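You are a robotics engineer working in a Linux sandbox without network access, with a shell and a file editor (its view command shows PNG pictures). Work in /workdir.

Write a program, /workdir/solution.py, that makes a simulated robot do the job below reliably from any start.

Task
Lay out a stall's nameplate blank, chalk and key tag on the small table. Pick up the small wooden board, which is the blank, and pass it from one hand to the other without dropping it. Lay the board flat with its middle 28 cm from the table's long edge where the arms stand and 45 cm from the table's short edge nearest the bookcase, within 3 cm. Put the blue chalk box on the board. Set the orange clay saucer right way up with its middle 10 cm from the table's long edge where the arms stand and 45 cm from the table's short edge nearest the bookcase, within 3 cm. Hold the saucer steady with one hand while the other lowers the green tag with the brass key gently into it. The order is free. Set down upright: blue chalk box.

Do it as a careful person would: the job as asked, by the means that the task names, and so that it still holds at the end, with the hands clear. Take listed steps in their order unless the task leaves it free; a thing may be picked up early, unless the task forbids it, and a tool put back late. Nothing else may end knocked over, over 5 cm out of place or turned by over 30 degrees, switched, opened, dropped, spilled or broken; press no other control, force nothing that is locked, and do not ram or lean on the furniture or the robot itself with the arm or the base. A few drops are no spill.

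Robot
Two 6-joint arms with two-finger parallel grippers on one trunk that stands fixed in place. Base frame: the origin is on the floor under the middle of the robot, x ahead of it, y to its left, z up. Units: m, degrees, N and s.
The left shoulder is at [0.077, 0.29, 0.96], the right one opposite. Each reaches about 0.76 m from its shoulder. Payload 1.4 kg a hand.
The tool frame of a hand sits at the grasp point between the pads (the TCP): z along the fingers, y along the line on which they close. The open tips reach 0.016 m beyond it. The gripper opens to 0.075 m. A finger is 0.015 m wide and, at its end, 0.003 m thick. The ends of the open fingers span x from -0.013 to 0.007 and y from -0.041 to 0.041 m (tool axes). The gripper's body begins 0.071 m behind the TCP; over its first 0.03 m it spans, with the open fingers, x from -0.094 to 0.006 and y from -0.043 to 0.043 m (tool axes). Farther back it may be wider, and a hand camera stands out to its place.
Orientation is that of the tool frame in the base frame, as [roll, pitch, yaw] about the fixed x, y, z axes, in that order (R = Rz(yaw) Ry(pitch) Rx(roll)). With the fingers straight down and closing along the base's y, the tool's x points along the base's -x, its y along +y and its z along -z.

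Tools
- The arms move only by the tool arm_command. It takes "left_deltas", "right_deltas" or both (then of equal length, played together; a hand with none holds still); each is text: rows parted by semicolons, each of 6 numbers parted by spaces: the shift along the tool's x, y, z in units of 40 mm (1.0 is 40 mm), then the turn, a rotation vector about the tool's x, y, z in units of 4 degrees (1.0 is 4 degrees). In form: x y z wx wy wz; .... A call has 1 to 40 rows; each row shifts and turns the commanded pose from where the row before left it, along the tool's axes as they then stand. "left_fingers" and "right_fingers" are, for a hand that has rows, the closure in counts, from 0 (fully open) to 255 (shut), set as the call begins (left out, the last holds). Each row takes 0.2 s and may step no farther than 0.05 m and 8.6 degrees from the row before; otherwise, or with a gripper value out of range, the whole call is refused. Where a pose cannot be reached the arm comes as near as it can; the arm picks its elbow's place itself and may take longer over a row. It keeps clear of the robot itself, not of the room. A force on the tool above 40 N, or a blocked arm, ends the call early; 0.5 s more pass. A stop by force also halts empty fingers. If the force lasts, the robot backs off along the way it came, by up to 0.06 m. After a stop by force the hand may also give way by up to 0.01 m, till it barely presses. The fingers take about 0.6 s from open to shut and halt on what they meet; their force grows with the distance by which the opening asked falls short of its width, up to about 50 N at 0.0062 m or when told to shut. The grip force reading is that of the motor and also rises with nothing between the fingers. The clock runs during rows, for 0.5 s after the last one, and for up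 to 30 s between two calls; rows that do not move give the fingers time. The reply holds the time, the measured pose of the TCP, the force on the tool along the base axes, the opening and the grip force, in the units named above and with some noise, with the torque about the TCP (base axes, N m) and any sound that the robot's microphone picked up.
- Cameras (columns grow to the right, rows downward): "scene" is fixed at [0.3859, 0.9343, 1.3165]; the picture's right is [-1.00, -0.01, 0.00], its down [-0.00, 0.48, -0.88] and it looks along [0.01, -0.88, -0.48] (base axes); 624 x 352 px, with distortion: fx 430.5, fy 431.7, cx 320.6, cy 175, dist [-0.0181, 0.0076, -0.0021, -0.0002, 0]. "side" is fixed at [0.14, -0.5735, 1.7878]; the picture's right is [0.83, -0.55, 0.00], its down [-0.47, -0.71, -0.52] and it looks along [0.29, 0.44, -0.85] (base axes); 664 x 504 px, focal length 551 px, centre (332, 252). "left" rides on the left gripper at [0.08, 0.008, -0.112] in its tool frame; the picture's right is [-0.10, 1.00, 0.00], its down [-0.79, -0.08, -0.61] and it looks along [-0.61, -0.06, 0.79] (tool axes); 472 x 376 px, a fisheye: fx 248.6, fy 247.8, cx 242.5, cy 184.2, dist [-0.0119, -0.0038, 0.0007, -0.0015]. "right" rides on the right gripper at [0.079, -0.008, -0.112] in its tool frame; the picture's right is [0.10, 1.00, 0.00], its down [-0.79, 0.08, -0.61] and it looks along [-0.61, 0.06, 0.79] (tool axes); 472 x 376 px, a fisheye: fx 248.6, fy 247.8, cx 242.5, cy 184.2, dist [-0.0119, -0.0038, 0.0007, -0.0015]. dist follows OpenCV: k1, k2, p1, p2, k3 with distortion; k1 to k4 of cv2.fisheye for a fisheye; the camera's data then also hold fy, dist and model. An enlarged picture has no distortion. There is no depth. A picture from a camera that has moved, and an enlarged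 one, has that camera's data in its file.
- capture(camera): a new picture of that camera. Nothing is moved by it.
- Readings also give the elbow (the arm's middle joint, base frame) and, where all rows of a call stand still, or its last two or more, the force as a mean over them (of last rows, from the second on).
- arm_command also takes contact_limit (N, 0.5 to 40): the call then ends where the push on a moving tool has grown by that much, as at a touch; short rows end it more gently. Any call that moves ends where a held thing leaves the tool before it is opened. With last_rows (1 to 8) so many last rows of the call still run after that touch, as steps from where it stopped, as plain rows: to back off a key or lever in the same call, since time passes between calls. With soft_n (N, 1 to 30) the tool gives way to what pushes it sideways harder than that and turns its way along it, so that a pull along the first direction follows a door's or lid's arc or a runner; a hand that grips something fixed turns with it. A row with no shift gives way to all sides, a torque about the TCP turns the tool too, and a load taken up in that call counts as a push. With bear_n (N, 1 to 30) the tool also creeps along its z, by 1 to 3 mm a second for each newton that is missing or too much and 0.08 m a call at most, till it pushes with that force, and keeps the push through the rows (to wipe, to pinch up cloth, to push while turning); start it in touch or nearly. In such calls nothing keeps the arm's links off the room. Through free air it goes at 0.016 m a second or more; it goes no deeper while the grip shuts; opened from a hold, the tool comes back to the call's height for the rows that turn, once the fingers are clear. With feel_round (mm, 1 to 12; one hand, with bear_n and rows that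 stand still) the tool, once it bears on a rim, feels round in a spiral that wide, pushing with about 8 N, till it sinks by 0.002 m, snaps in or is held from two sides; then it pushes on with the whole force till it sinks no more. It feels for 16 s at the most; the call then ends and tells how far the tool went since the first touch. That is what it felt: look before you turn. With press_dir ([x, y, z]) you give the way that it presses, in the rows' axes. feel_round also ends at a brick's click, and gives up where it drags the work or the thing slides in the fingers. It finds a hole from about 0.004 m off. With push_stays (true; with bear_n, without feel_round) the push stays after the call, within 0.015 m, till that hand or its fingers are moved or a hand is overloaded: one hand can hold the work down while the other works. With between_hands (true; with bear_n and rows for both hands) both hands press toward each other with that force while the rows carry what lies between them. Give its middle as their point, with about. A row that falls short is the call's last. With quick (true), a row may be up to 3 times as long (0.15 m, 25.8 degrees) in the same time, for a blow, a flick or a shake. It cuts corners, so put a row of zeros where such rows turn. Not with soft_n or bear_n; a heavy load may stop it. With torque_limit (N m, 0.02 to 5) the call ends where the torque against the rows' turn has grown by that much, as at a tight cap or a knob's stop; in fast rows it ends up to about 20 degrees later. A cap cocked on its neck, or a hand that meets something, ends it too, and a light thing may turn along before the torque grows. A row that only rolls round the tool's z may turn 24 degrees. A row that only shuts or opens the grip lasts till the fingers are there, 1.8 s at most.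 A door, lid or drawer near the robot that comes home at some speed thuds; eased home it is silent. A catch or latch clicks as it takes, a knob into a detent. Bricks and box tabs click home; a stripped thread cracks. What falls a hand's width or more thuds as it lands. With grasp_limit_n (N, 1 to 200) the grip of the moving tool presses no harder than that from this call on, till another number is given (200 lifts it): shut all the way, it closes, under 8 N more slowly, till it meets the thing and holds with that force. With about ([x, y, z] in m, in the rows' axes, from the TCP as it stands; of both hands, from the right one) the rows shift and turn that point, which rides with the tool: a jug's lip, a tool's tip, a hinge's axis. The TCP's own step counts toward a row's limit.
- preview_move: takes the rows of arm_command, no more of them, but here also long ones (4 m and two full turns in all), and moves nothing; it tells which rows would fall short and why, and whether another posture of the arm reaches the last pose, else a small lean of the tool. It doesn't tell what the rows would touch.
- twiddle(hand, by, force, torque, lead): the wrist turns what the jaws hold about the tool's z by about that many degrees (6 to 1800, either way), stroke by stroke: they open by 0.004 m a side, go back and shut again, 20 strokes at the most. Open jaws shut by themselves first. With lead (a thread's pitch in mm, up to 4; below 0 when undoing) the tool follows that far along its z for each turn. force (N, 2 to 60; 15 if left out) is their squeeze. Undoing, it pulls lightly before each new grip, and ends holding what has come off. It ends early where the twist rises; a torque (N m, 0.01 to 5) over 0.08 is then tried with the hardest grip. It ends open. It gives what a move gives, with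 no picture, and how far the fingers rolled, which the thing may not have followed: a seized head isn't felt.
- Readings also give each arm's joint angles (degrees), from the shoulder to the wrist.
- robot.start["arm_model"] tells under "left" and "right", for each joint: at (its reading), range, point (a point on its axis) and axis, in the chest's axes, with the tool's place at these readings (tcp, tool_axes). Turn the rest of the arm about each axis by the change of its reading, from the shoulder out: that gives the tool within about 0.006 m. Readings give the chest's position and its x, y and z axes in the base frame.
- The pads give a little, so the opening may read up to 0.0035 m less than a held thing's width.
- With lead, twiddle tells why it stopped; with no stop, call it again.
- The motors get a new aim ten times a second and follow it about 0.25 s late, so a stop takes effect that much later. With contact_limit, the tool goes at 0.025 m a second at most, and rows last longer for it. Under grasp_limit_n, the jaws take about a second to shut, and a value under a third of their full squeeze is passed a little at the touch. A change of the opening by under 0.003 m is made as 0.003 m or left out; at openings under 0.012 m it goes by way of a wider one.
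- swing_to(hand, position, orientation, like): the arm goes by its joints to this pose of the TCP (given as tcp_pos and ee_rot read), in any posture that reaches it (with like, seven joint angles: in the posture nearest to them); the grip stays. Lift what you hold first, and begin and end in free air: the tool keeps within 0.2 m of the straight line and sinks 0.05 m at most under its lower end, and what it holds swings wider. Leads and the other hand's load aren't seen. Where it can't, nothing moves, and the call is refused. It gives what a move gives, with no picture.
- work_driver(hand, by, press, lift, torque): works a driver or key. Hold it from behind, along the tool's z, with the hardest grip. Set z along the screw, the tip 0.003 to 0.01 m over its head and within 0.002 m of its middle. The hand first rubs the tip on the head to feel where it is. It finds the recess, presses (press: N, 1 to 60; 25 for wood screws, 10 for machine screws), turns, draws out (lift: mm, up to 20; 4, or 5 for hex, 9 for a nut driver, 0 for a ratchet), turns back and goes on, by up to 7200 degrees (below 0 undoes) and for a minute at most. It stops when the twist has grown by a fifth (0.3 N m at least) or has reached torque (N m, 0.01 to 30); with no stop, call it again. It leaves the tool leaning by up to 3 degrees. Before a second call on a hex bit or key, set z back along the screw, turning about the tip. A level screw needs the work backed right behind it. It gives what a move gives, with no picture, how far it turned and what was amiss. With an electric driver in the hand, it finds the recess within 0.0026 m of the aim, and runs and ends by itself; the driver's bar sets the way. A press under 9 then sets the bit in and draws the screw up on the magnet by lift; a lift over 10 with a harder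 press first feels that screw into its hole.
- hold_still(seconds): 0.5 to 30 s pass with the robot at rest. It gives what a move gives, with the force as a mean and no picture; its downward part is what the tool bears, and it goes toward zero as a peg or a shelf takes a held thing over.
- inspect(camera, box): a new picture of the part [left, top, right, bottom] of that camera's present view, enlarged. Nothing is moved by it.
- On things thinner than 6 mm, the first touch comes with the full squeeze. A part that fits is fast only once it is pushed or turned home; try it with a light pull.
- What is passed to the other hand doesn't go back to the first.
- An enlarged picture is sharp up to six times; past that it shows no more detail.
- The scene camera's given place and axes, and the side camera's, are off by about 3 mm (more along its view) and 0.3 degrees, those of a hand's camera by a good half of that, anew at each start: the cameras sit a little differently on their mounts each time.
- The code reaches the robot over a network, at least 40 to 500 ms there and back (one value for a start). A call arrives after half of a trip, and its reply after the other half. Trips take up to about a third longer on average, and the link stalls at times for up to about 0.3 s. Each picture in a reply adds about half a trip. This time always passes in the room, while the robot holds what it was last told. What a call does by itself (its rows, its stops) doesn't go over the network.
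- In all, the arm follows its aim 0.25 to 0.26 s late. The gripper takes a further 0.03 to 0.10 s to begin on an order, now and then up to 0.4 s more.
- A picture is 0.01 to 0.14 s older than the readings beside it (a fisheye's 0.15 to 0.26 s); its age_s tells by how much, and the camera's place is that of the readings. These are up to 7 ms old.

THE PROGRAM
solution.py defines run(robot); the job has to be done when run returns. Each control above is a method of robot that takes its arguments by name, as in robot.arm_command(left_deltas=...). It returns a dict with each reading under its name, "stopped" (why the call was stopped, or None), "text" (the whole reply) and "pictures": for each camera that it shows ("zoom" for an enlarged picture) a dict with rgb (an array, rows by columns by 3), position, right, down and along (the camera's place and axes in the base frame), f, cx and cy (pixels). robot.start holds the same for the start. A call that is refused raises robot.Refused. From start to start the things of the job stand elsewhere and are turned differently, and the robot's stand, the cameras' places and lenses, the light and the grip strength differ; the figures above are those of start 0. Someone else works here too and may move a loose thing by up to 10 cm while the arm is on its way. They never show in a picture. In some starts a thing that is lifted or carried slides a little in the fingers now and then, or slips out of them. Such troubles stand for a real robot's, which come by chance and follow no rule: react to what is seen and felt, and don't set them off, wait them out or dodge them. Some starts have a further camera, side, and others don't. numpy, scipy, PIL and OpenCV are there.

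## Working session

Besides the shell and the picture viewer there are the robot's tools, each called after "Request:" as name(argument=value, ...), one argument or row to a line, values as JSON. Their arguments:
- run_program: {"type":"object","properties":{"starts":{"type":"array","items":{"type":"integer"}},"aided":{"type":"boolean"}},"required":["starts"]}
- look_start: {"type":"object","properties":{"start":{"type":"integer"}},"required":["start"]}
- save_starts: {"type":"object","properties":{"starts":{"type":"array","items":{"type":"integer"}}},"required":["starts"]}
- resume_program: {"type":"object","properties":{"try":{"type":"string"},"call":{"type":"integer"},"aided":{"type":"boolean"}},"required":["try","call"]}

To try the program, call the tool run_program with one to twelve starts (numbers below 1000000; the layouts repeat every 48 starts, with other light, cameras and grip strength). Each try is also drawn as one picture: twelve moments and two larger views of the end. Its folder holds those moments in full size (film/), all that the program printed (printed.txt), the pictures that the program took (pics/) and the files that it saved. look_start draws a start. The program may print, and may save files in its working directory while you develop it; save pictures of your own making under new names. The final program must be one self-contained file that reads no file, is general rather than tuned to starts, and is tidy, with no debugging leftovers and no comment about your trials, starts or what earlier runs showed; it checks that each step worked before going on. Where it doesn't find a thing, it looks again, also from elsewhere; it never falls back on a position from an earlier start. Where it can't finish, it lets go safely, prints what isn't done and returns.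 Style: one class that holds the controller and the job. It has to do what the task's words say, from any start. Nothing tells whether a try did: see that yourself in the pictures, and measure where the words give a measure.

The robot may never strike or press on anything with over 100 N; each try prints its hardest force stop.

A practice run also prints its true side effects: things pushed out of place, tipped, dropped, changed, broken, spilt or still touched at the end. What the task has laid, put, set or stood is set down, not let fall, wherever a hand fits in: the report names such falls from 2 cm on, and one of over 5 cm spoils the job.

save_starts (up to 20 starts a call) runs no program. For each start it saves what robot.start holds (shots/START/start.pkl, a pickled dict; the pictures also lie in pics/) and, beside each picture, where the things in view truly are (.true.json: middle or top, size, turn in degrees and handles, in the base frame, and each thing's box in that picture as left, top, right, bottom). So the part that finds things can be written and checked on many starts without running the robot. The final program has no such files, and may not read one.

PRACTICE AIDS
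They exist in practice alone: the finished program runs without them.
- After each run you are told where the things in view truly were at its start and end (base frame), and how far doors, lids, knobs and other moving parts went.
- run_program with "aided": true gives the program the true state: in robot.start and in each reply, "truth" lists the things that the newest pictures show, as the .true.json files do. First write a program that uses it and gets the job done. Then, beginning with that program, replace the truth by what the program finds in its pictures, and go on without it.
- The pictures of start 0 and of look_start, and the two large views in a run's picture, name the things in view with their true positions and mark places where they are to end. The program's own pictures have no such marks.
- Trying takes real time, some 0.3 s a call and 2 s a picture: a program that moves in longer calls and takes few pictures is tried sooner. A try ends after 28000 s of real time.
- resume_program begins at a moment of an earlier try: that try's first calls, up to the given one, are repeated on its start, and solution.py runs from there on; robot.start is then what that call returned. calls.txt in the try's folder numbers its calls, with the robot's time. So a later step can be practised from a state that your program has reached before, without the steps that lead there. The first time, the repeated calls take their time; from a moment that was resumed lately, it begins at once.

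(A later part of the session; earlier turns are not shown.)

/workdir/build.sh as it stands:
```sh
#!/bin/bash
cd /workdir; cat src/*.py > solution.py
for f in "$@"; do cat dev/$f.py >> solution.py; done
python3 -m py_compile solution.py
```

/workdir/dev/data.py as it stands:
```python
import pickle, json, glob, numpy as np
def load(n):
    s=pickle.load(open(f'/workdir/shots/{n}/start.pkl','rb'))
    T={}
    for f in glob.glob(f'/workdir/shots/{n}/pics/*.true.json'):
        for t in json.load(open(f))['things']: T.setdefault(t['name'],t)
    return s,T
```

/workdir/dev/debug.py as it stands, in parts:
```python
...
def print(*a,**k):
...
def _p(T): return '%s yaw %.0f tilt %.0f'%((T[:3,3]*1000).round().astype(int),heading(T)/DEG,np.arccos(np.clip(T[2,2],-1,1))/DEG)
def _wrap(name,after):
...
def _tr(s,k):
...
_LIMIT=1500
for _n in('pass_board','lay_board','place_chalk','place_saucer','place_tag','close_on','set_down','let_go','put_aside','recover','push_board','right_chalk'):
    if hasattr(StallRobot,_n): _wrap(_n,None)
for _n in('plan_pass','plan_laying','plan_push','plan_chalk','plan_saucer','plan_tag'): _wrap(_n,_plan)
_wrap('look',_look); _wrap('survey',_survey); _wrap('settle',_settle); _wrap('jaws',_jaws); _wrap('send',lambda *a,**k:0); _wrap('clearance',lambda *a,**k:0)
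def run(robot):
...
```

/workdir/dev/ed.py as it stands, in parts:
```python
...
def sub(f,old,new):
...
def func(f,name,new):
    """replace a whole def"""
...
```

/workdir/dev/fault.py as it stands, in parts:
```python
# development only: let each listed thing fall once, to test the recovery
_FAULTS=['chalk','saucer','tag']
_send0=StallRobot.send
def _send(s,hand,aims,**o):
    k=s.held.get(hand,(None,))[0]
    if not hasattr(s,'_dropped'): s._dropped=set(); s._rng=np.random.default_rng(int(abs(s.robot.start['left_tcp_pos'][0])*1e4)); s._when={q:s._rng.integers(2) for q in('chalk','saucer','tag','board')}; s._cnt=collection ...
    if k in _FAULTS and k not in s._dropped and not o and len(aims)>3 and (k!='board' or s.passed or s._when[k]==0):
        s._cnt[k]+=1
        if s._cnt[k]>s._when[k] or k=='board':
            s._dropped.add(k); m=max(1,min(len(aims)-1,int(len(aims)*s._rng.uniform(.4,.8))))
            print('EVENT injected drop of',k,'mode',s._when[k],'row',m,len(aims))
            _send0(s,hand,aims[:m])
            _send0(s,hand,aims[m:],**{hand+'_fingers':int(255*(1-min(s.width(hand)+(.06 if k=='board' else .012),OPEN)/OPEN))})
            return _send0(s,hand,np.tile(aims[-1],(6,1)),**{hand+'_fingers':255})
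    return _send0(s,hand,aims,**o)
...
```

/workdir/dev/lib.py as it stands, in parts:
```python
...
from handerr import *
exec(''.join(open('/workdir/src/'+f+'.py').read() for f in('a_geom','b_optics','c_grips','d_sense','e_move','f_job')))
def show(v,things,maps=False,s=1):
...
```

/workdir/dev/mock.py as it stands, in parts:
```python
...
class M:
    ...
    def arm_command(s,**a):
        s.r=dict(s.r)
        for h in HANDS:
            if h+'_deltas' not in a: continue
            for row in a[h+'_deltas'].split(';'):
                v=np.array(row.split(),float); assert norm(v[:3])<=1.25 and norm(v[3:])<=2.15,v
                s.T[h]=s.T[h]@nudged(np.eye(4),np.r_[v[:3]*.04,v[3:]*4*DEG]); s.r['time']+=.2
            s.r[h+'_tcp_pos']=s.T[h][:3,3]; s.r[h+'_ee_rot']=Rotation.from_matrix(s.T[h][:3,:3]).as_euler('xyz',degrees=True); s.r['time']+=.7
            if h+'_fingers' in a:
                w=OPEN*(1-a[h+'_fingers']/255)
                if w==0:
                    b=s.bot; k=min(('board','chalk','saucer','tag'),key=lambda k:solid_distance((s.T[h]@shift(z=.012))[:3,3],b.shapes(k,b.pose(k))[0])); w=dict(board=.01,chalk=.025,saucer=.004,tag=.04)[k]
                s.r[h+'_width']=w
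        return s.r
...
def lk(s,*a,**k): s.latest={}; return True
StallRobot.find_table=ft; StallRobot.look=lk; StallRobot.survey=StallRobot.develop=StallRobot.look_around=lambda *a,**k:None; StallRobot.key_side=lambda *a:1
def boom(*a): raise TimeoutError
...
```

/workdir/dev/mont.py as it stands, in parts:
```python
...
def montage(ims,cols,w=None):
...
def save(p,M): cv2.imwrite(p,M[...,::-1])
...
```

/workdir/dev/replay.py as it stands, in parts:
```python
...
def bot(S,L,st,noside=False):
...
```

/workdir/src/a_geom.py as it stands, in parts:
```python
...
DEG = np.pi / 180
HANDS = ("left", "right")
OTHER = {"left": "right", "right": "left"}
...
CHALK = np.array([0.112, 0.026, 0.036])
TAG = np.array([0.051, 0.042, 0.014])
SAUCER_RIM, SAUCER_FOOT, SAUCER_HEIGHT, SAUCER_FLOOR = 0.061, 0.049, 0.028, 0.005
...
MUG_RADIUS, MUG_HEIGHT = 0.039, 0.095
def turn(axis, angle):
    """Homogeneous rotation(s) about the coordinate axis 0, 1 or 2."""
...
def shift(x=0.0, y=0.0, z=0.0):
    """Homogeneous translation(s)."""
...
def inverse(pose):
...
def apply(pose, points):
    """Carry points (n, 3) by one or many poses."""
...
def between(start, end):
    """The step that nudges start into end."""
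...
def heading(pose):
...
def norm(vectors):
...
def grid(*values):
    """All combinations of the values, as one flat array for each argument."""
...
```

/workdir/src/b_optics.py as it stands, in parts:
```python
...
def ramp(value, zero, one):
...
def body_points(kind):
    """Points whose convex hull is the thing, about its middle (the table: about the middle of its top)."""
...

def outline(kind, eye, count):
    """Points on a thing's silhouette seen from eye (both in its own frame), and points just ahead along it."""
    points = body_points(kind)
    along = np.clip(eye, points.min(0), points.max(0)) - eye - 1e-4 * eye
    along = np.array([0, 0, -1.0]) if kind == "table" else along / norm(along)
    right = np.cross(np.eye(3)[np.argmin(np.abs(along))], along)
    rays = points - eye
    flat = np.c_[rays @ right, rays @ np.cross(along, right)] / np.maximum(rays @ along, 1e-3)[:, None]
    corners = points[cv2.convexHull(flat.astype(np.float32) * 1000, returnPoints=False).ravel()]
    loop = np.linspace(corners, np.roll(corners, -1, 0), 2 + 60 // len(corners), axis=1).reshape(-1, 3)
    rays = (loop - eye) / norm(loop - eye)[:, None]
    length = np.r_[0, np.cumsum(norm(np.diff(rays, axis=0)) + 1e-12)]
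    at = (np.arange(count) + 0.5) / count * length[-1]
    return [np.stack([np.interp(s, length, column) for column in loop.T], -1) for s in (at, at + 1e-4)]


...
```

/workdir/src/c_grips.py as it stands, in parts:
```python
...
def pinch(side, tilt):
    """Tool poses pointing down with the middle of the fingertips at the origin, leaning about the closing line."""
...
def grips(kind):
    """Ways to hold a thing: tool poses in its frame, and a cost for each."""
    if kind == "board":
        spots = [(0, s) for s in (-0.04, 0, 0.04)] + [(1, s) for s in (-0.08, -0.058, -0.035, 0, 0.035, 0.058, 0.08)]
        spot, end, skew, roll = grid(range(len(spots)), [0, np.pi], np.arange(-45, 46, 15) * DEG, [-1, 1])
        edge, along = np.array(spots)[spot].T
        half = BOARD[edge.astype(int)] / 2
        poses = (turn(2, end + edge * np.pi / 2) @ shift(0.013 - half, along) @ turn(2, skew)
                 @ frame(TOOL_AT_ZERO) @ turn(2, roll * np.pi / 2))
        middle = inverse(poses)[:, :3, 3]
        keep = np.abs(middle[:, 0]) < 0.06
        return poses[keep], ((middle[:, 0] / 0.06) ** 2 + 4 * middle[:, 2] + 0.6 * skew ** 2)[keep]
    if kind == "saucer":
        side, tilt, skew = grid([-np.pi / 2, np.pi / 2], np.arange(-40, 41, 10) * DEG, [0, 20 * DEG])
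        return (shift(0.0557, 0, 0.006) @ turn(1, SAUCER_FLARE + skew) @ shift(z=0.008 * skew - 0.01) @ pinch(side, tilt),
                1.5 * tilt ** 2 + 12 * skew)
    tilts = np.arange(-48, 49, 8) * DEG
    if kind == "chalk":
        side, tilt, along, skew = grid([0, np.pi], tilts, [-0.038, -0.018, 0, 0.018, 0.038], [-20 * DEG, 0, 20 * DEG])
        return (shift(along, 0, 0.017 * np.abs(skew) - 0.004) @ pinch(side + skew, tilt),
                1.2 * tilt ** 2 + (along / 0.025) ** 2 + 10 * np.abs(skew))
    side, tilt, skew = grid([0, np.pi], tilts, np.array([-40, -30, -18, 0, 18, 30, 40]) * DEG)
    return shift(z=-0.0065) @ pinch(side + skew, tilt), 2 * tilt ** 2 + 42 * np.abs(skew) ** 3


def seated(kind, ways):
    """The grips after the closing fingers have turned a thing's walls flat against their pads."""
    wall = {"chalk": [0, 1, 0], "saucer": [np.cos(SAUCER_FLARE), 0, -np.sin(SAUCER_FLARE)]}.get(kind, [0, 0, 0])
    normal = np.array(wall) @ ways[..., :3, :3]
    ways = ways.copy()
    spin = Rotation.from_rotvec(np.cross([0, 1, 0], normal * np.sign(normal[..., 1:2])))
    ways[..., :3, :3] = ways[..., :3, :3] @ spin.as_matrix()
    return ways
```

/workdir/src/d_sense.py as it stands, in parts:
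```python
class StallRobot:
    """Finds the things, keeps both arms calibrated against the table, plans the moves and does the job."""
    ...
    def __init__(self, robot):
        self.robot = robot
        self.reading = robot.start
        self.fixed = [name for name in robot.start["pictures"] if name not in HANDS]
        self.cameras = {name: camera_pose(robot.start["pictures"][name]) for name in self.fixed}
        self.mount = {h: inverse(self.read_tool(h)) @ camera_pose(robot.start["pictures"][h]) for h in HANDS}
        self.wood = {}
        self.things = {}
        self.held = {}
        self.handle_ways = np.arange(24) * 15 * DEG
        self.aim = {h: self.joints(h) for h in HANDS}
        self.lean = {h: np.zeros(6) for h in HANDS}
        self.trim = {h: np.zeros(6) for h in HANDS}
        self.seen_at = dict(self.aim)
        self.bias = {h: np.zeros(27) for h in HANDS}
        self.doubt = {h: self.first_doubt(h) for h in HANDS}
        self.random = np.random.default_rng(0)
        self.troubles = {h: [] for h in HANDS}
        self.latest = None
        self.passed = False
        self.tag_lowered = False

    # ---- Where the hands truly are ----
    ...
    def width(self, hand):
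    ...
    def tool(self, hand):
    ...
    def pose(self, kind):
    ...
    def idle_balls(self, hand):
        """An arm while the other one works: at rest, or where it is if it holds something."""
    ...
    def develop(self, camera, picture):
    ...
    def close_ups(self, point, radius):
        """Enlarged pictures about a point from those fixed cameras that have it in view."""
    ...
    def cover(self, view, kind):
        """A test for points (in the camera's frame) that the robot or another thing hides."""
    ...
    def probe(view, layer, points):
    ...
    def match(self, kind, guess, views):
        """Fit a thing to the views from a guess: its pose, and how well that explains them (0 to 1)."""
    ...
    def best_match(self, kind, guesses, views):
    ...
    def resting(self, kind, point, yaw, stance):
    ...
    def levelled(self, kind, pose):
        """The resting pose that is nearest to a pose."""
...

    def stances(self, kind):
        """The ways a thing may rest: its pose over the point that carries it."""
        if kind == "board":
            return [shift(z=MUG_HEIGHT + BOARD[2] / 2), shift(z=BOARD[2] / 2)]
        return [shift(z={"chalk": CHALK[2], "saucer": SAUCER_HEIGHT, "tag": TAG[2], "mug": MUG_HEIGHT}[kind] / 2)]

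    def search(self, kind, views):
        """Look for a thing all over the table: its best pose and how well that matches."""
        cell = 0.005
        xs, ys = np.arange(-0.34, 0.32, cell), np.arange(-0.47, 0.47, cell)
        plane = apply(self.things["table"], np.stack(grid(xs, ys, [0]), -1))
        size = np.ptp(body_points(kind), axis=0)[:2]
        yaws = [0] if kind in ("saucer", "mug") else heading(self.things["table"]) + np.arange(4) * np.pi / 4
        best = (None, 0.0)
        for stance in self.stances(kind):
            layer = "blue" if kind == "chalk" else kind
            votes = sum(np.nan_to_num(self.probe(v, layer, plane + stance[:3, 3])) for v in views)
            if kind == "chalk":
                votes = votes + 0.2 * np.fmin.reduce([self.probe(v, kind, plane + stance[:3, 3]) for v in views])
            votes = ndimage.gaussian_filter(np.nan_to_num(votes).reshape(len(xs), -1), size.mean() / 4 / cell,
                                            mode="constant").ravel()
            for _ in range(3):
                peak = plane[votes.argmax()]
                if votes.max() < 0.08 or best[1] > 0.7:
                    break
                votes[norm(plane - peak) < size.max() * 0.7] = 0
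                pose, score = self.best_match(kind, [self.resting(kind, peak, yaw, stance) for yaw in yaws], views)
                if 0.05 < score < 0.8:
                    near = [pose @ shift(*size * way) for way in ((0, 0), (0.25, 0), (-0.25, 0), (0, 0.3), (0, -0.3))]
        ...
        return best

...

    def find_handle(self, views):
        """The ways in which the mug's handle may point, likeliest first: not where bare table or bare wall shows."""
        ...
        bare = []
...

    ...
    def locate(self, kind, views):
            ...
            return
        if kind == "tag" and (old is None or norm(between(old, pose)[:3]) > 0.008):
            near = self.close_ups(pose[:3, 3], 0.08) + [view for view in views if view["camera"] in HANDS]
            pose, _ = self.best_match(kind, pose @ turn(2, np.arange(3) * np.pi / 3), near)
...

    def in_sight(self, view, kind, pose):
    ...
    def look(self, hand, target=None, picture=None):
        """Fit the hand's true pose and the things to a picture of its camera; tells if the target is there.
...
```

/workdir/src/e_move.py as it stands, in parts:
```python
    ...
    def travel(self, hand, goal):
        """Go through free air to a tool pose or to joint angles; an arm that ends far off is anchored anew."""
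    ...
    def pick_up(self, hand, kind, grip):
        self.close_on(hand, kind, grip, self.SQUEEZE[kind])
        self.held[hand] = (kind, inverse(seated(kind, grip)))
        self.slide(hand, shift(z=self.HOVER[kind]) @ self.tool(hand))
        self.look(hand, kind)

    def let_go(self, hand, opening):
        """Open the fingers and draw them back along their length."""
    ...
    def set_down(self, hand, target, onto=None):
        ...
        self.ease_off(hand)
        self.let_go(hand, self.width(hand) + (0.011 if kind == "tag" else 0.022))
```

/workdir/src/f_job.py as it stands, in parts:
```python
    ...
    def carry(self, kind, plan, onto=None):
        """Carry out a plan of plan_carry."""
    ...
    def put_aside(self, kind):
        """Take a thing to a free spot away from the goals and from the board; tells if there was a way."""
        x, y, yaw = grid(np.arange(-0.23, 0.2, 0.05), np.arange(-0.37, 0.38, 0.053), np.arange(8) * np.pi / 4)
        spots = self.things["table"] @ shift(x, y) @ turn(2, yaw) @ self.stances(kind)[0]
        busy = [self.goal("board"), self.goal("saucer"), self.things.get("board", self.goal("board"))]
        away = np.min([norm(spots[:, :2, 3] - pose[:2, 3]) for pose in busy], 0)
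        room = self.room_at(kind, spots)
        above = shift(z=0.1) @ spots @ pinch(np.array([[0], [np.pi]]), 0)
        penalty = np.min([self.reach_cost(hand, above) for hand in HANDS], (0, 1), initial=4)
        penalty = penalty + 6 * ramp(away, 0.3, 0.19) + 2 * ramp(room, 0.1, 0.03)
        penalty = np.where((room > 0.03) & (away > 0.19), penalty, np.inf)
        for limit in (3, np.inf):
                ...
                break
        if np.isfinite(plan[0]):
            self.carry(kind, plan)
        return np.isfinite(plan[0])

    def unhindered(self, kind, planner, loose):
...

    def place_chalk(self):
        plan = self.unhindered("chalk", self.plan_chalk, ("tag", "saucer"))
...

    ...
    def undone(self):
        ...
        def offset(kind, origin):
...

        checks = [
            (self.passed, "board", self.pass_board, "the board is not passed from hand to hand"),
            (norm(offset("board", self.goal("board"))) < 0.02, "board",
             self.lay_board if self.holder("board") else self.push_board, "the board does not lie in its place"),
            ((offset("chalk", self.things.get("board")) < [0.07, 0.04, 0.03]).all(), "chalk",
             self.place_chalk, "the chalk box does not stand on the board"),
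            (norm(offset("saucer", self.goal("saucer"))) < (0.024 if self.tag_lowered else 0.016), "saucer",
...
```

View /workdir/dev/m.png

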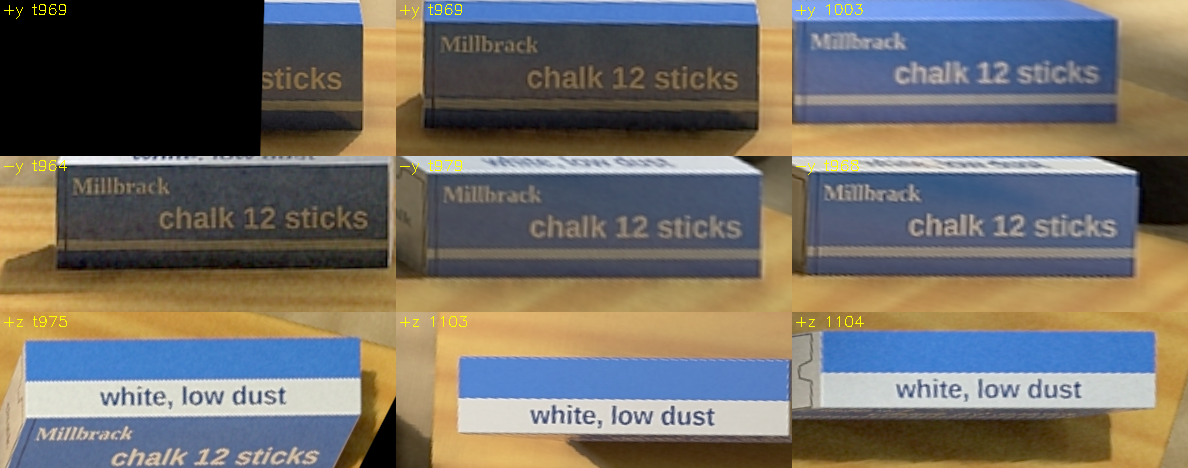

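```bash
cd /workdir/dev; python3 - <<'E'
import cv2,glob,numpy as np
from mont import *
R='/workdir/runs/015_start'
ims=[]
for s in('1100','1101','1102'):
  for c in('scene','side'):
    i=cv2.imread(R+s+'/end_%s.jpg'%c)[...,::-1]; ims.append((255*(i/255.)**.7).astype(np.uint8))
save('m.png',montage([ims[i] for i in(0,4,1,5)],2,None))
E
```

```text
(no output)
```

View /workdir/dev/m.png

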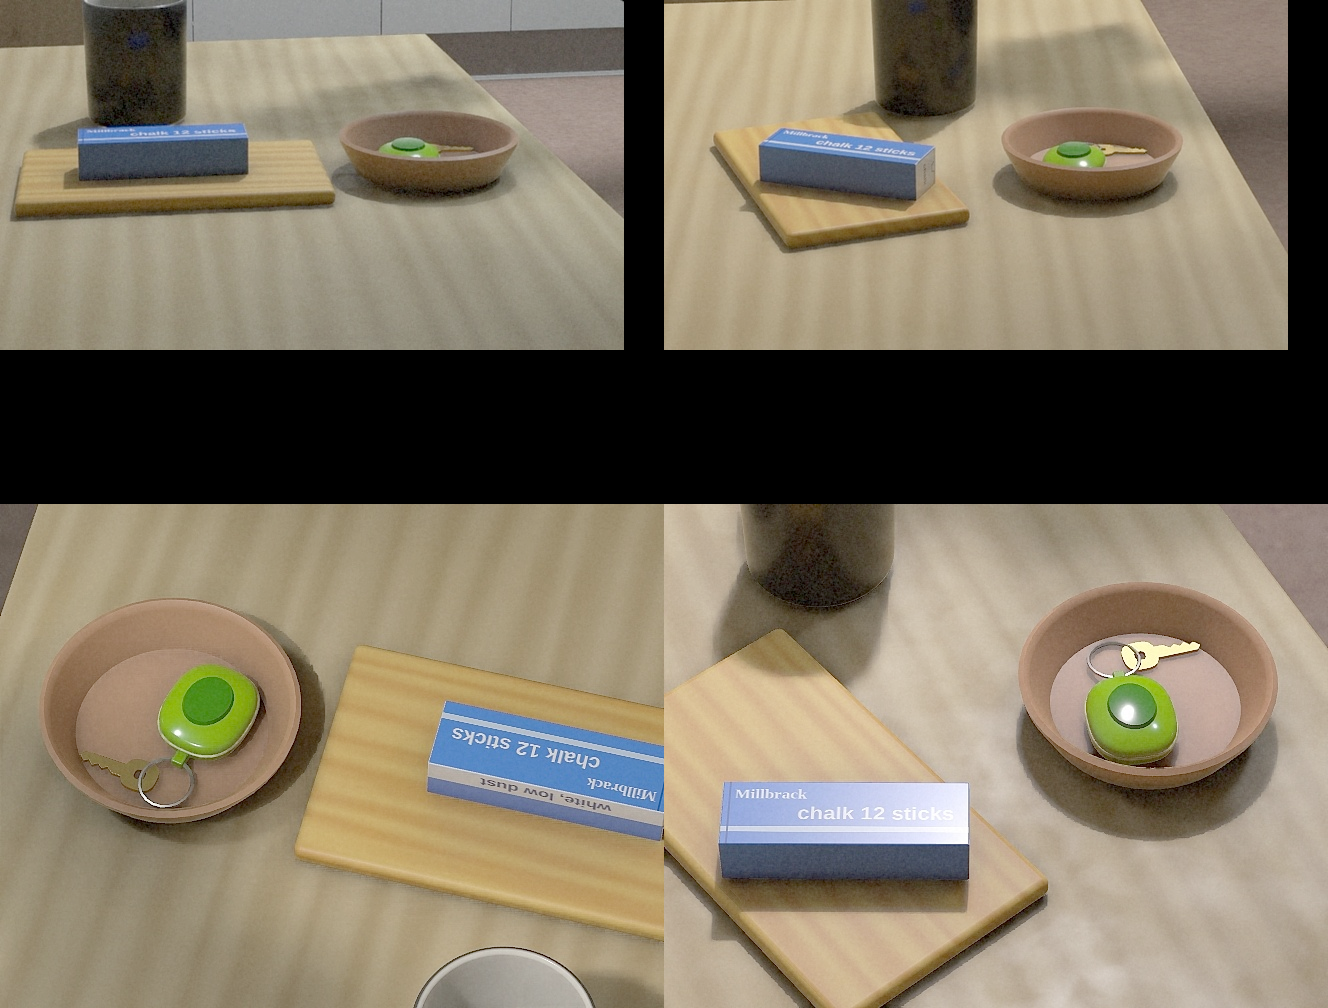

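```bash
cd /workdir/dev; cp -r ../src /tmp/src_before_righting; export OMP_NUM_THREADS=1 OPENBLAS_NUM_THREADS=1
python3 - <<'E'
from ed import *
sub('a_geom','''TAG = np.array''','''CHALK_BANDS = (-0.013, 0.0), (-0.0122, -0.0088), (0.0, 0.0), (0.0088, 0.0122)  # Pale print: top, side, foot, side.
TAG = np.array''')
func('d_sense','stances','''
    def stances(self, kind):
        """The ways a thing may rest: its pose over the point that carries it."""
        if kind == "board":
            return [shift(z=MUG_HEIGHT) @ rolled(kind, 0), rolled(kind, 0)]
        return [rolled(kind, quarter * np.pi / 2) for quarter in range(4 if kind == "chalk" else 1)]
''')
sub('b_optics','''def outline(kind''','''def rolled(kind, angle):
    """The pose of a thing that is rolled about its length and rests on the plane through the origin."""
    return shift(z=-apply(turn(0, angle), body_points(kind))[:, 2].min()) @ turn(0, angle)


def outline(kind''')
sub('d_sense','''        for stance in self.stances(kind):
            layer''','''        for stance in self.stances(kind)[:2]:
            layer''')
sub('d_sense','''    def find_handle(self''','''    def print_misfit(self, pose, view):
        """The share of the chalk box's visible faces on which the pale bands are not where the pose has them."""
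        view["maps"]["red"] = np.log(view["soft"][0])
        misfit, weight = [0.2], [1e-4]
        for quarter, (low, high) in enumerate(CHALK_BANDS):
            breadth, depth = np.roll(CHALK[1:], quarter)
            face = pose @ turn(0, quarter * np.pi / 2) @ shift(z=depth / 2)
            eye = (inverse(face) @ view["pose"])[:3, 3]
            across = np.linspace(-0.4, 0.4, 24) * breadth
            points = apply(face, np.stack(grid(np.linspace(-0.048, 0.048, 33), across, [0]), -1))
            red = np.where(self.cover(view, "chalk")(apply(inverse(view["pose"]), points)), np.nan,
                           self.probe(view, "red", points)).reshape(-1, len(across))
            red = red[np.isfinite(red).all(1)]
            if len(red) > 12 and eye[2] > 0.25 * norm(eye):
                profile = np.percentile(red - red.min(1, keepdims=True), 30, axis=0)
                pale = ramp(profile / max(profile.max(), 0.08), 0.3, 0.6)
                misfit.append(np.mean(np.abs(pale - ((low < across) & (across < high)))))
                weight.append(breadth * eye[2] / norm(eye))
        return np.average(misfit, weights=weight)

    def chalk_stance(self, pose):
        """The chalk box's pose with the face up that enlarged pictures show; in doubt it stands upright."""
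        views, found = self.close_ups(pose[:3, 3], 0.08), []
        for stance in self.stances("chalk"):
            guess = self.resting("chalk", pose[:3, 3], heading(pose), stance)
            fits = [(view, *self.match("chalk", guess, [view])) for view in views]
            merit = sum(score - 3 * min(self.print_misfit(fit @ turn(2, yaw), view) for yaw in (0, np.pi))
                        for view, fit, score in fits)
            found.append((merit + 0.15 * (not found), guess))
        self.dbg = found
        return max(found, key=lambda pair: pair[0])[1]

    def find_handle(self''')
E
cat > stance.py <<'E'
from replay import *
np.set_printoptions(precision=2,suppress=True)
for d in sorted(glob.glob('/workdir/runs/'+sys.argv[1])):
    try: S,L=pickle.load(open(d+'/log.pkl','rb')); ST=pickle.load(open(d+'/states.pkl','rb'))
    except Exception: continue
    b=bot(S,L,ST[-1])
    V=[b.develop(a['camera'],o['pictures']['zoom']) for k,a,o in L[-2:] if k=='inspect']
    out=''
    for v in V:
        p=b.things['chalk']; r=[]
        for st in b.stances('chalk'):
            f,s=b.match('chalk',b.resting('chalk',p[:3,3],heading(p),st),[v]); r.append((s,min(b.print_misfit(f@turn(2,y),v) for y in(0,np.pi))))
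        r=np.array(r); out+=' %s vis %.1f sil %s mis %s'%(v['camera'],b.in_sight(v,'chalk',p),r[:2,0],r[:,1])
    print(d[-8:],out)
E
python3 stance.py '01[345]_*'
```

```text
start579  scene vis 1.0 sil [0.72 0.49] mis [0.4  0.23 0.58 0.48] side vis 0.8 sil [0.7  0.29] mis [0.04 0.21 0.46 0.42]
start580  scene vis 1.0 sil [0.44 0.52] mis [0.58 0.5  0.65 0.53] side vis 0.9 sil [0.95 0.53] mis [0.07 0.21 0.38 0.52]
start584  scene vis 1.0 sil [0.33 0.27] mis [0.02 0.3  0.48 0.55] side vis 0.0 sil [0. 0.] mis [0.2 0.2 0.2 0.2]
start595  scene vis 1.0 sil [0.22 0.14] mis [0.5  0.69 0.62 0.44] side vis 1.0 sil [0.88 0.4 ] mis [0.06 0.23 0.36 0.49]
start602  scene vis 1.0 sil [0.5  0.56] mis [0.35 0.46 0.57 0.28] side vis 1.0 sil [0.97 0.39] mis [0.04 0.25 0.46 0.42]
start603  scene vis 1.0 sil [0.19 0.25] mis [0.61 0.48 0.68 0.26] side vis 0.6 sil [0.98 0.93] mis [0.07 0.46 0.33 0.38]
start612  scene vis 1.0 sil [0.6  0.96] mis [0.57 0.5  0.64 0.41] side vis 0.2 sil [1.   0.98] mis [0.17 0.45 0.44 0.2 ]
start617  scene vis 1.0 sil [0.78 0.59] mis [0.18 0.37 0.46 0.28] side vis 1.0 sil [0.95 0.34] mis [0.04 0.41 0.46 0.35]
start619  scene vis 1.0 sil [0.54 0.5 ] mis [0.44 0.23 0.6  0.58] side vis 1.0 sil [0.76 0.38] mis [0.08 0.26 0.38 0.49]
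start621  scene vis 1.0 sil [0.6  0.51] mis [0.43 0.22 0.57 0.55] side vis 0.9 sil [0.59 0.27] mis [0.05 0.25 0.46 0.52]
start622  scene vis 1.0 sil [0.84 0.54] mis [0.3  0.57 0.58 0.23] side vis 1.0 sil [1.   0.35] mis [0.09 0.51 0.39 0.36]
start623  scene vis 1.0 sil [0.6  0.58] mis [0.46 0.48 0.67 0.43] side vis 1.0 sil [0.99 0.74] mis [0.07 0.25 0.36 0.36]
tart1001  scene vis 1.0 sil [0.74 0.57] mis [0.19 0.36 0.45 0.28]
tart1003  scene vis 1.0 sil [0.45 0.41] mis [0.25 0.31 0.35 0.57]
tart1005  scene vis 1.0 sil [0.84 0.71] mis [0.11 0.45 0.36 0.48]
start960  scene vis 1.0 sil [0.51 0.28] mis [0.04 0.7  0.46 0.52]
start964  scene vis 1.0 sil [0.56 0.61] mis [0.53 0.45 0.61 0.52]
start968  scene vis 1.0 sil [0.54 0.59] mis [0.33 0.49 0.5  0.36]
start969  scene vis 0.5 sil [0.23 0.4 ] mis [0.2 0.2 0.2 0.2] scene vis 1.0 sil [0.46 0.57] mis [0.63 0.25 0.67 0.38]
start979  scene vis 1.0 sil [0.82 0.53] mis [0.06 0.58 0.32 0.32]
start986  scene vis 1.0 sil [0.4  0.32] mis [0.42 0.25 0.59 0.56]
start987  scene vis 1.0 sil [0.69 0.35] mis [0.25 0.51 0.57 0.27]
start991  scene vis 1.0 sil [0.39 0.12] mis [0.04 0.58 0.46 0.34]
tart1100  scene vis 1.0 sil [0.56 0.64] mis [0.42 0.69 0.17 0.4 ] side vis 0.5 sil [0.73 1.  ] mis [0.47 0.07 0.33 0.32]
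tart1101  scene vis 1.0 sil [0.37 0.47] mis [0.34 0.4  0.4  0.08] side vis 0.9 sil [0.66 1.  ] mis [0.51 0.28 0.4  0.32]
tart1102  scene vis 1.0 sil [0.29 0.79] mis [0.42 0.38 0.22 0.61] side vis 1.0 sil [0.85 0.82] mis [0.46 0.28 0.09 0.35]
tart1103  scene vis 0.5 sil [0.65 0.62] mis [0.3  0.37 0.49 0.53] side vis 1.0 sil [0.53 0.21] mis [0.09 0.26 0.41 0.48]
tart1104  scene vis 1.0 sil [0.51 0.27] mis [0.04 0.4  0.46 0.35] side vis 1.0 sil [0.89 0.35] mis [0.04 0.42 0.46 0.25]
start975  scene vis 1.0 sil [1.   0.74] mis [0.08 0.43 0.35 0.48] side vis 1.0 sil [0.91 0.7 ] mis [0.07 0.35 0.36 0.47]
```

```bash
cd /workdir/dev; export OMP_NUM_THREADS=1 OPENBLAS_NUM_THREADS=1
cat > stance0.py <<'E'
from replay import *
out=[]
for d in sorted(glob.glob('/workdir/runs/*')):
    try: S,L=pickle.load(open(d+'/log.pkl','rb')); ST=pickle.load(open(d+'/states.pkl','rb'))
    except Exception: continue
    for st in ST:
        if st[0]=='look' and st[2][1:]==['chalk']:
            D=pickle.loads(st[3])
            if any(k=='chalk' for k,_ in D['held'].values()): continue
            o=L[st[1]][2]; t=[t for t in o.get('truth') or [] if 'chalk' in t['name']]
            out.append((d[-13:],st,o['pictures'][st[2][0]],t[0] if t else None))
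pickle.dump((S,out),open('/tmp/stance.pkl','wb')); print(len(out),len({o[0] for o in out}))
E
python3 stance0.py
cat > stance.py <<'E'
from replay import *
np.set_printoptions(precision=2,suppress=True)
S,O=pickle.load(open('/tmp/stance.pkl','rb')); ok=0
for d,st,pic,t in O:
    b=bot(S,[],st); h=st[2][0]
    if not hasattr(b,'troubles'): continue
    p=b.things['chalk']; b.look(h,picture=pic); v=b.latest; r=[]
    for s_ in b.stances('chalk'):
        f,s=b.match('chalk',b.resting('chalk',p[:3,3],heading(p),s_),[v]); r.append((s,min(b.print_misfit(f@turn(2,y),v) for y in(0,np.pi))))
    r=np.array(r); m=r[:,0]-3*r[:,1]; tilt=t['tilt'] if t else 0
    if tilt>5 or m[0]<m[1:].max()+.4: print(d,st[1],'tilt',tilt,'dist %.0f'%(1000*norm(b.tool(h)[:3,3]-p[:3,3])),'sil',r[:2,0],'mis',r[:,1],m)
    else: ok+=1
print('clear',ok)
E
time python3 stance.py
```

```text
239 64
s/010_start20 87 tilt 0 dist 15 sil [0.72 0.71] mis [0.05 0.05 0.45 0.28] [ 0.58  0.56 -0.62 -0.11]
s/011_start26 79 tilt 0 dist 14 sil [0.32 0.21] mis [0.21 0.16 0.28 0.32] [-0.31 -0.28 -0.52 -0.78]
/012_start516 72 tilt 0 dist 52 sil [0.72 0.53] mis [0.24 0.42 0.26 0.44] [ 0.01 -0.72 -0.05 -0.79]
/012_start516 88 tilt 0 dist 18 sil [0.95 0.51] mis [0.2 0.2 0.2 0.2] [ 0.35 -0.09  0.35 -0.09]
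/012_start522 72 tilt 0 dist 79 sil [0. 0.] mis [0.36 0.31 0.14 0.53] [-1.08 -0.93 -0.42 -1.6 ]
/012_start523 73 tilt 0 dist 83 sil [0. 0.] mis [0.5  0.13 0.   0.13] [-1.5  -0.38 -0.   -0.38]
/013_start595 74 tilt 0 dist 68 sil [0.92 0.77] mis [0.2 0.2 0.2 0.2] [0.32 0.17 0.28 0.17]
/013_start595 76 tilt 0 dist 30 sil [0.9  0.47] mis [0.2 0.2 0.2 0.2] [ 0.3  -0.13  0.3   0.15]
/013_start602 91 tilt 0 dist 18 sil [0.39 0.27] mis [0.2 0.2 0.2 0.2] [-0.21 -0.33 -0.23 -0.31]
/013_start617 70 tilt 0 dist 79 sil [0. 0.] mis [0.37 0.33 0.16 0.41] [-1.1  -1.   -0.48 -1.24]
/013_start617 86 tilt 0 dist 17 sil [1.   0.58] mis [0.2  0.6  0.2  0.36] [ 0.4  -1.24  0.4  -0.49]
/013_start619 110 tilt 0 dist 77 sil [0.93 0.6 ] mis [0.23 0.48 0.27 0.35] [ 0.24 -0.84  0.13 -0.45]
/013_start622 71 tilt 0 dist 71 sil [0. 0.] mis [0.43 0.14 0.08 0.28] [-1.28 -0.43 -0.25 -0.83]
/013_start622 88 tilt 0 dist 17 sil [0.97 0.54] mis [0.2  0.62 0.2  0.37] [ 0.37 -1.31  0.37 -0.57]
/013_start623 78 tilt 0 dist 75 sil [0. 0.] mis [0.5  0.13 0.   0.15] [-1.49 -0.38  0.01 -0.46]
014_start1001 59 tilt 0 dist 78 sil [0. 0.] mis [0.49 0.24 0.02 0.21] [-1.48 -0.73 -0.05 -0.64]
014_start1001 72 tilt 0 dist 54 sil [1.  0.5] mis [0.21 0.48 0.29 0.37] [ 0.36 -0.93  0.14 -0.6 ]
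014_start1001 74 tilt 0 dist 17 sil [0.99 0.55] mis [0.2  0.61 0.2  0.69] [ 0.39 -1.27  0.36 -1.54]
/014_start960 61 tilt 0 dist 18 sil [0.34 0.24] mis [0.2 0.2 0.2 0.2] [-0.26 -0.36 -0.27 -0.36]
/014_start979 60 tilt 0 dist 34 sil [0.44 0.2 ] mis [0.2 0.2 0.2 0.2] [-0.16 -0.4  -0.16 -0.4 ]
015_start1100 97 tilt 9 dist 109 sil [0.44 0.22] mis [0.2 0.2 0.2 0.2] [-0.16 -0.38 -0.08 -0.37]
015_start1100 100 tilt 9 dist 86 sil [0.44 0.31] mis [0.2 0.2 0.2 0.2] [-0.16 -0.29 -0.1  -0.26]
015_start1100 102 tilt 90 dist 54 sil [0.13 0.08] mis [0.2 0.2 0.2 0.2] [-0.47 -0.52 -0.47 -0.49]
015_start1100 114 tilt 90 dist 110 sil [0.6  0.91] mis [0.2 0.2 0.2 0.2] [0.   0.31 0.   0.27]
015_start1100 116 tilt 90 dist 88 sil [0.41 0.46] mis [0.2 0.2 0.2 0.2] [-0.19 -0.14 -0.2  -0.17]
015_start1100 128 tilt 90 dist 115 sil [0.63 0.65] mis [0.2 0.2 0.2 0.2] [0.03 0.05 0.06 0.1 ]
015_start1100 130 tilt 90 dist 91 sil [0.57 0.81] mis [0.2 0.2 0.2 0.2] [-0.03  0.21 -0.02 -0.06]
015_start1100 132 tilt 90 dist 54 sil [0.33 0.6 ] mis [0.2 0.2 0.2 0.2] [-0.27  0.   -0.29 -0.  ]
015_start1101 94 tilt 90 dist 77 sil [0.45 0.71] mis [0.41 0.26 0.09 0.08] [-0.79 -0.07  0.2   0.5 ]
015_start1101 106 tilt 90 dist 79 sil [0.44 0.76] mis [0.2  0.44 0.2  0.26] [-0.16 -0.55 -0.15  0.02]
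015_start1101 108 tilt 90 dist 55 sil [0.41 0.88] mis [0.2 0.2 0.2 0.2] [-0.19  0.27 -0.19  0.24]
015_start1101 110 tilt 90 dist 19 sil [0.39 1.  ] mis [0.2 0.2 0.2 0.2] [-0.21  0.4  -0.19  0.4 ]
015_start1102 95 tilt 90 dist 79 sil [0.57 0.85] mis [0.18 0.33 0.32 0.1 ] [ 0.03 -0.15 -0.38  0.55]
015_start1102 107 tilt 90 dist 88 sil [0.55 0.92] mis [0.25 0.42 0.25 0.21] [-0.2  -0.35 -0.18  0.3 ]
015_start1102 119 tilt 90 dist 79 sil [0.3 0.5] mis [0.26 0.54 0.22 0.29] [-0.48 -1.12 -0.34 -0.34]
015_start1102 121 tilt 90 dist 55 sil [0.07 0.43] mis [0.28 0.2  0.21 0.2 ] [-0.78 -0.17 -0.56 -0.16]
015_start1102 133 tilt 90 dist 84 sil [0.56 0.95] mis [0.28 0.41 0.22 0.23] [-0.27 -0.27 -0.11  0.26]
015_start1102 135 tilt 90 dist 60 sil [0.45 0.94] mis [0.39 0.31 0.36 0.14] [-0.7   0.02 -0.63  0.5 ]
015_start1102 137 tilt 90 dist 30 sil [0.54 0.89] mis [0.11 0.52 0.39 0.2 ] [ 0.23 -0.68 -0.6   0.26]
015_start1104 76 tilt 0 dist 19 sil [0.21 0.05] mis [0.2  0.2  0.2  0.34] [-0.39 -0.55 -0.37 -0.98]
clear 199
real	1m27.958s
user	1m24.188s
sys	0m0.273s
```

```bash
cd /workdir/dev; export OMP_NUM_THREADS=1 OPENBLAS_NUM_THREADS=1
python3 - <<'E'
from ed import *
func('d_sense','chalk_stance','''
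    def chalk_stance(self, view):
        """The chalk box's pose with that face up which its outline and print show; in doubt it stands upright."""
        pose, best = self.pose("chalk"), (-np.inf, None)
        for stance, favour in zip(self.stances("chalk"), (0.15, 0, 0, 0)):
            guess = self.resting("chalk", pose[:3, 3], heading(pose), stance)
            guesses = [guess @ shift(along) for along in (0, -0.012, 0.012)]
            fit, score = self.best_match("chalk", guesses, [view])
            merit = favour + score - 3 * min(self.print_misfit(fit @ turn(2, yaw), view) for yaw in (0, np.pi))
            if score > 0.3 and merit > best[0]:
                best = (merit, fit)
        if best[1] is None:
            raise RuntimeError("the chalk is not where it was")
        return best[1]
''')
sub('d_sense','''        self.passed = False
''','''        self.passed = False
        self.chalk_in_doubt = False
''')
sub('d_sense','''        if kind == "tag" and (old is None or norm(between(old, pose)[:3]) > 0.008):
''','''        moved = np.inf if old is None else norm(between(old, pose)[:2])
        if kind == "chalk" and moved > 0.015 and self.passed:
            self.chalk_in_doubt = True
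        elif kind == "tag" and moved > 0.008:
''')
sub('c_grips','''        return (shift(along, 0, 0.017 * np.abs(skew) - 0.004) @ pinch(side + skew, tilt),
                1.2 * tilt ** 2 + (along / 0.025) ** 2 + 10 * np.abs(skew))
''','''        cost, plain = 1.2 * tilt ** 2 + (along / 0.025) ** 2 + 10 * np.abs(skew), (skew == 0) & (np.abs(along) < 0.02)
        fallen = [turn(0, quarter * np.pi / 2) @ shift(along, 0, CHALK[2 - quarter % 2] / 2 - 0.013) @ pinch(side, tilt)
                  for quarter in (1, 2, 3)]
        upright = shift(along, 0, 0.017 * np.abs(skew) - 0.004) @ pinch(side + skew, tilt)
        return np.concatenate([upright, *np.array(fallen)[:, plain]]), np.r_[cost, np.tile(cost[plain], 3)]
''')
sub('c_grips','np.sign(normal[..., 1:2])','np.round(normal[..., 1:2])')
sub('e_move','''        self.held[hand] = (kind, inverse(seated(kind, grip)))
''','''        self.held[hand] = (kind, inverse(seated(kind, grip)))
        if kind == "chalk" and abs(np.abs(self.held[hand][1][1, :3]) @ CHALK - self.width(hand)) > 0.005:
            self.chalk_in_doubt = True
''')
sub('e_move','''        self.let_go(hand, self.width(hand) + (0.011 if kind == "tag" else 0.022))''',
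'''        self.let_go(hand, self.width(hand) + (0.011 if kind == "tag" else 0.022 if target[2, 2] > 0.95 else 0.007))''')
sub('f_job','''        """Take a thing to a free spot away from the goals and from the board; tells if there was a way."""
''','''        """Take a thing to a free spot away from the goals and from the board; tells if there was a way.

        A fallen chalk box is set on an edge there, so far over that it sinks onto its next face toward upright.
        """
        holder, roll = self.holder(kind), 0.0
        if kind == "chalk":
            up = -self.held[holder][1][2] if holder else self.pose(kind)[2]
            quarters = round(np.arctan2(up[1], up[2]) / (np.pi / 2))
            roll = (90 * quarters - 64 * np.sign(quarters)) * DEG
''')
sub('f_job','turn(2, yaw) @ self.stances(kind)[0]','turn(2, yaw) @ rolled(kind, roll)')
sub('f_job','''        if np.isfinite(plan[0]):
            self.carry(kind, plan)
''','''        if np.isfinite(plan[0]):
            self.chalk_in_doubt |= roll != 0
            self.carry(kind, plan)
''')
sub('f_job','''    def place_chalk(self):''','''    def examine_chalk(self):
        """Look down on a chalk box that may have tumbled, to tell which of its faces is up."""
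        side, tilt, back = grid(np.arange(12) * 30 * DEG, np.arange(-48, 49, 12) * DEG, [0.09, 0.13])
        middle = self.pose("chalk")[:3, 3]
        tools = shift(*middle) @ pinch(side, tilt) @ shift(z=-back)
        cost = np.array([self.cost(hand, tools, self.width(hand), (), self.idle_balls(OTHER[hand]),
                                   10 * back + 20 * norm((tools @ self.mount[hand])[:, :2, 3] - middle[:2]))
                         for hand in HANDS])
        if np.isfinite(cost.min()):
            arm, way = np.unravel_index(cost.argmin(), cost.shape)
            self.travel(HANDS[arm], tools[way])
            self.look(HANDS[arm])
            self.things["chalk"] = self.chalk_stance(self.latest)
        self.chalk_in_doubt = False

    def place_chalk(self):''')
sub('f_job','''        checks = [
''','''        upright = "chalk" in self.things and self.things["chalk"][2, 2] > 0.9
        checks = [
''')
sub('f_job','''            ((offset("chalk", self.things.get("board")) < [0.07, 0.04, 0.03]).all(), "chalk",
''','''            (not self.chalk_in_doubt or self.holder("chalk"), "chalk",
             self.examine_chalk, "the chalk box is not seen to be upright"),
            (upright and (offset("chalk", self.things.get("board")) < [0.07, 0.04, 0.03]).all(), "chalk",
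''')
s=open('debug.py').read()
s=s.replace("'right_chalk'","'examine_chalk'").replace("_wrap('look',_look);","_wrap('chalk_stance',lambda s,o,dt,v:print('EVENT stance roll %.0f'%(np.arctan2(o[2,1],o[2,2])/DEG),_p(o),_tr(s,'chalk'))); _wrap('look',_look);")
open('debug.py','w').write(s)
s=open('mock.py').read()
s=s.replace("StallRobot.key_side=lambda *a:1","StallRobot.key_side=lambda *a:1; StallRobot.chalk_stance=lambda s,v:s.levelled('chalk',s.pose('chalk'))")
s=s.replace("w=dict(board=.01,chalk=.025,","w=dict(board=.01,chalk=.025+.01*(abs(s.T[h][:3,1]@b.pose('chalk')[:3,2])>.8),")
open('mock.py','w').write(s)
E
cd ..; ./build.sh debug; cd dev
(timeout 500 python3 mock.py "range(0,48,6)" q "s.things['chalk']=s.resting('chalk',s.things['chalk'][:3,3],heading(s.things['chalk']),s.stances('chalk')[1])" > /tmp/a.txt &
timeout 500 python3 mock.py "range(2,48,6)" q "s.things['chalk']=s.resting('chalk',s.things['chalk'][:3,3],heading(s.things['chalk']),s.stances('chalk')[2])" > /tmp/b.txt; wait); cat /tmp/a.txt /tmp/b.txt
```

```text
0 rss 153 calls 156 298s cpu 17 3.32l 1.75l 0.60r infs infs PARK-chalk 1.09r 0.00l 0.97l 0.71l 
6 rss 156 calls 151 298s cpu 11 3.27l 1.69l 0.27r infs infs PARK-chalk 1.88r 0.00l 0.68l 0.37l 
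12 rss 180 calls 165 304s cpu 16 1.66l 1.26l 0.52r infs infs PARK-chalk 0.14r 0.00l 0.77l 0.43l 
18 rss 183 calls 160 314s cpu 17 3.62l 2.34l 0.95r infs infs PARK-chalk 0.92r 0.00l 0.92l 0.70l 
24 rss 186 calls 165 304s cpu 14 2.47l 1.49l 0.33r infs infs PARK-chalk 1.09r 0.00l 1.08l 0.64l 
30 rss 188 calls 161 305s cpu 17 3.21l 2.37l 1.00r infs infs PARK-chalk 1.22r 0.00l 0.97l 0.64l 
36 rss 188 calls 157 295s cpu 15 4.92l 3.33l 2.25r infs infs PARK-chalk 1.07l 0.00l 2.29l 0.43l 
42 rss 189 calls 158 302s cpu 26 2.73l 2.27l 1.04r infs infs PARK-chalk 1.55r 0.00l 1.00l 0.70l 
2 rss 173 calls 189 358s cpu 27 3.81l 2.30l 1.23r infs infs PARK-chalk infs infs PARK-chalk 0.83r 0.00l 0.66l 0.36l 
8 rss 173 calls 191 352s cpu 18 3.78l 1.99l 1.23r infs infs PARK-chalk infs infs PARK-chalk 1.10r 0.00l 0.85l 0.64l 
14 rss 180 calls 188 354s cpu 18 2.65l 2.29l 1.09r infs infs PARK-chalk infs infs PARK-chalk 0.83r 0.00l 1.08l 0.80l 
20 rss 261 calls 186 353s cpu 24 3.32l 2.03l 0.93r infs infs PARK-chalk infs infs PARK-chalk 0.47r 0.00l 0.80l 0.44l 
26 rss 261 calls 179 345s cpu 34 4.83l 3.40l 1.17r infs infs PARK-chalk infs infs PARK-chalk 0.57r 0.00l 4.28l 1.84l 
32 rss 261 calls 189 364s cpu 24 5.03l 4.23l 3.10r infs infs PARK-chalk infs infs PARK-chalk 0.32r 0.59l 1.30l 0.49l 
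38 rss 318 calls 180 357s cpu 18 4.52l 2.92l 0.94r infs infs PARK-chalk infs infs PARK-chalk 0.55r 0.00l 0.80l 0.45l 
44 rss 318 calls 181 353s cpu 20 3.68r 2.31r 0.85l infs infs PARK-chalk infs infs PARK-chalk 0.89l 0.00l 0.84l 0.49l 
```

```bash
cd /workdir/dev; python3 - <<'E'
s=open('fault.py').read()
s=s.replace("_FAULTS=['chalk','saucer','tag']","_FAULTS=['chalk','board']; _MODE=dict(chalk=1,board=1)").replace("s._cnt=collections.Counter()","s._cnt=collections.Counter(); s._when.update(_MODE)")
open('fault.py','w').write(s)
E
cd ..; ./build.sh debug fault; cd dev; export OMP_NUM_THREADS=1 OPENBLAS_NUM_THREADS=1; timeout 200 python3 mock.py "[3]" q
```

```text
3 rss 153 calls 143 257s cpu 10 3.67l 2.14l 1.01r 0.06r 0.00l 1.25l 0.72l 
```

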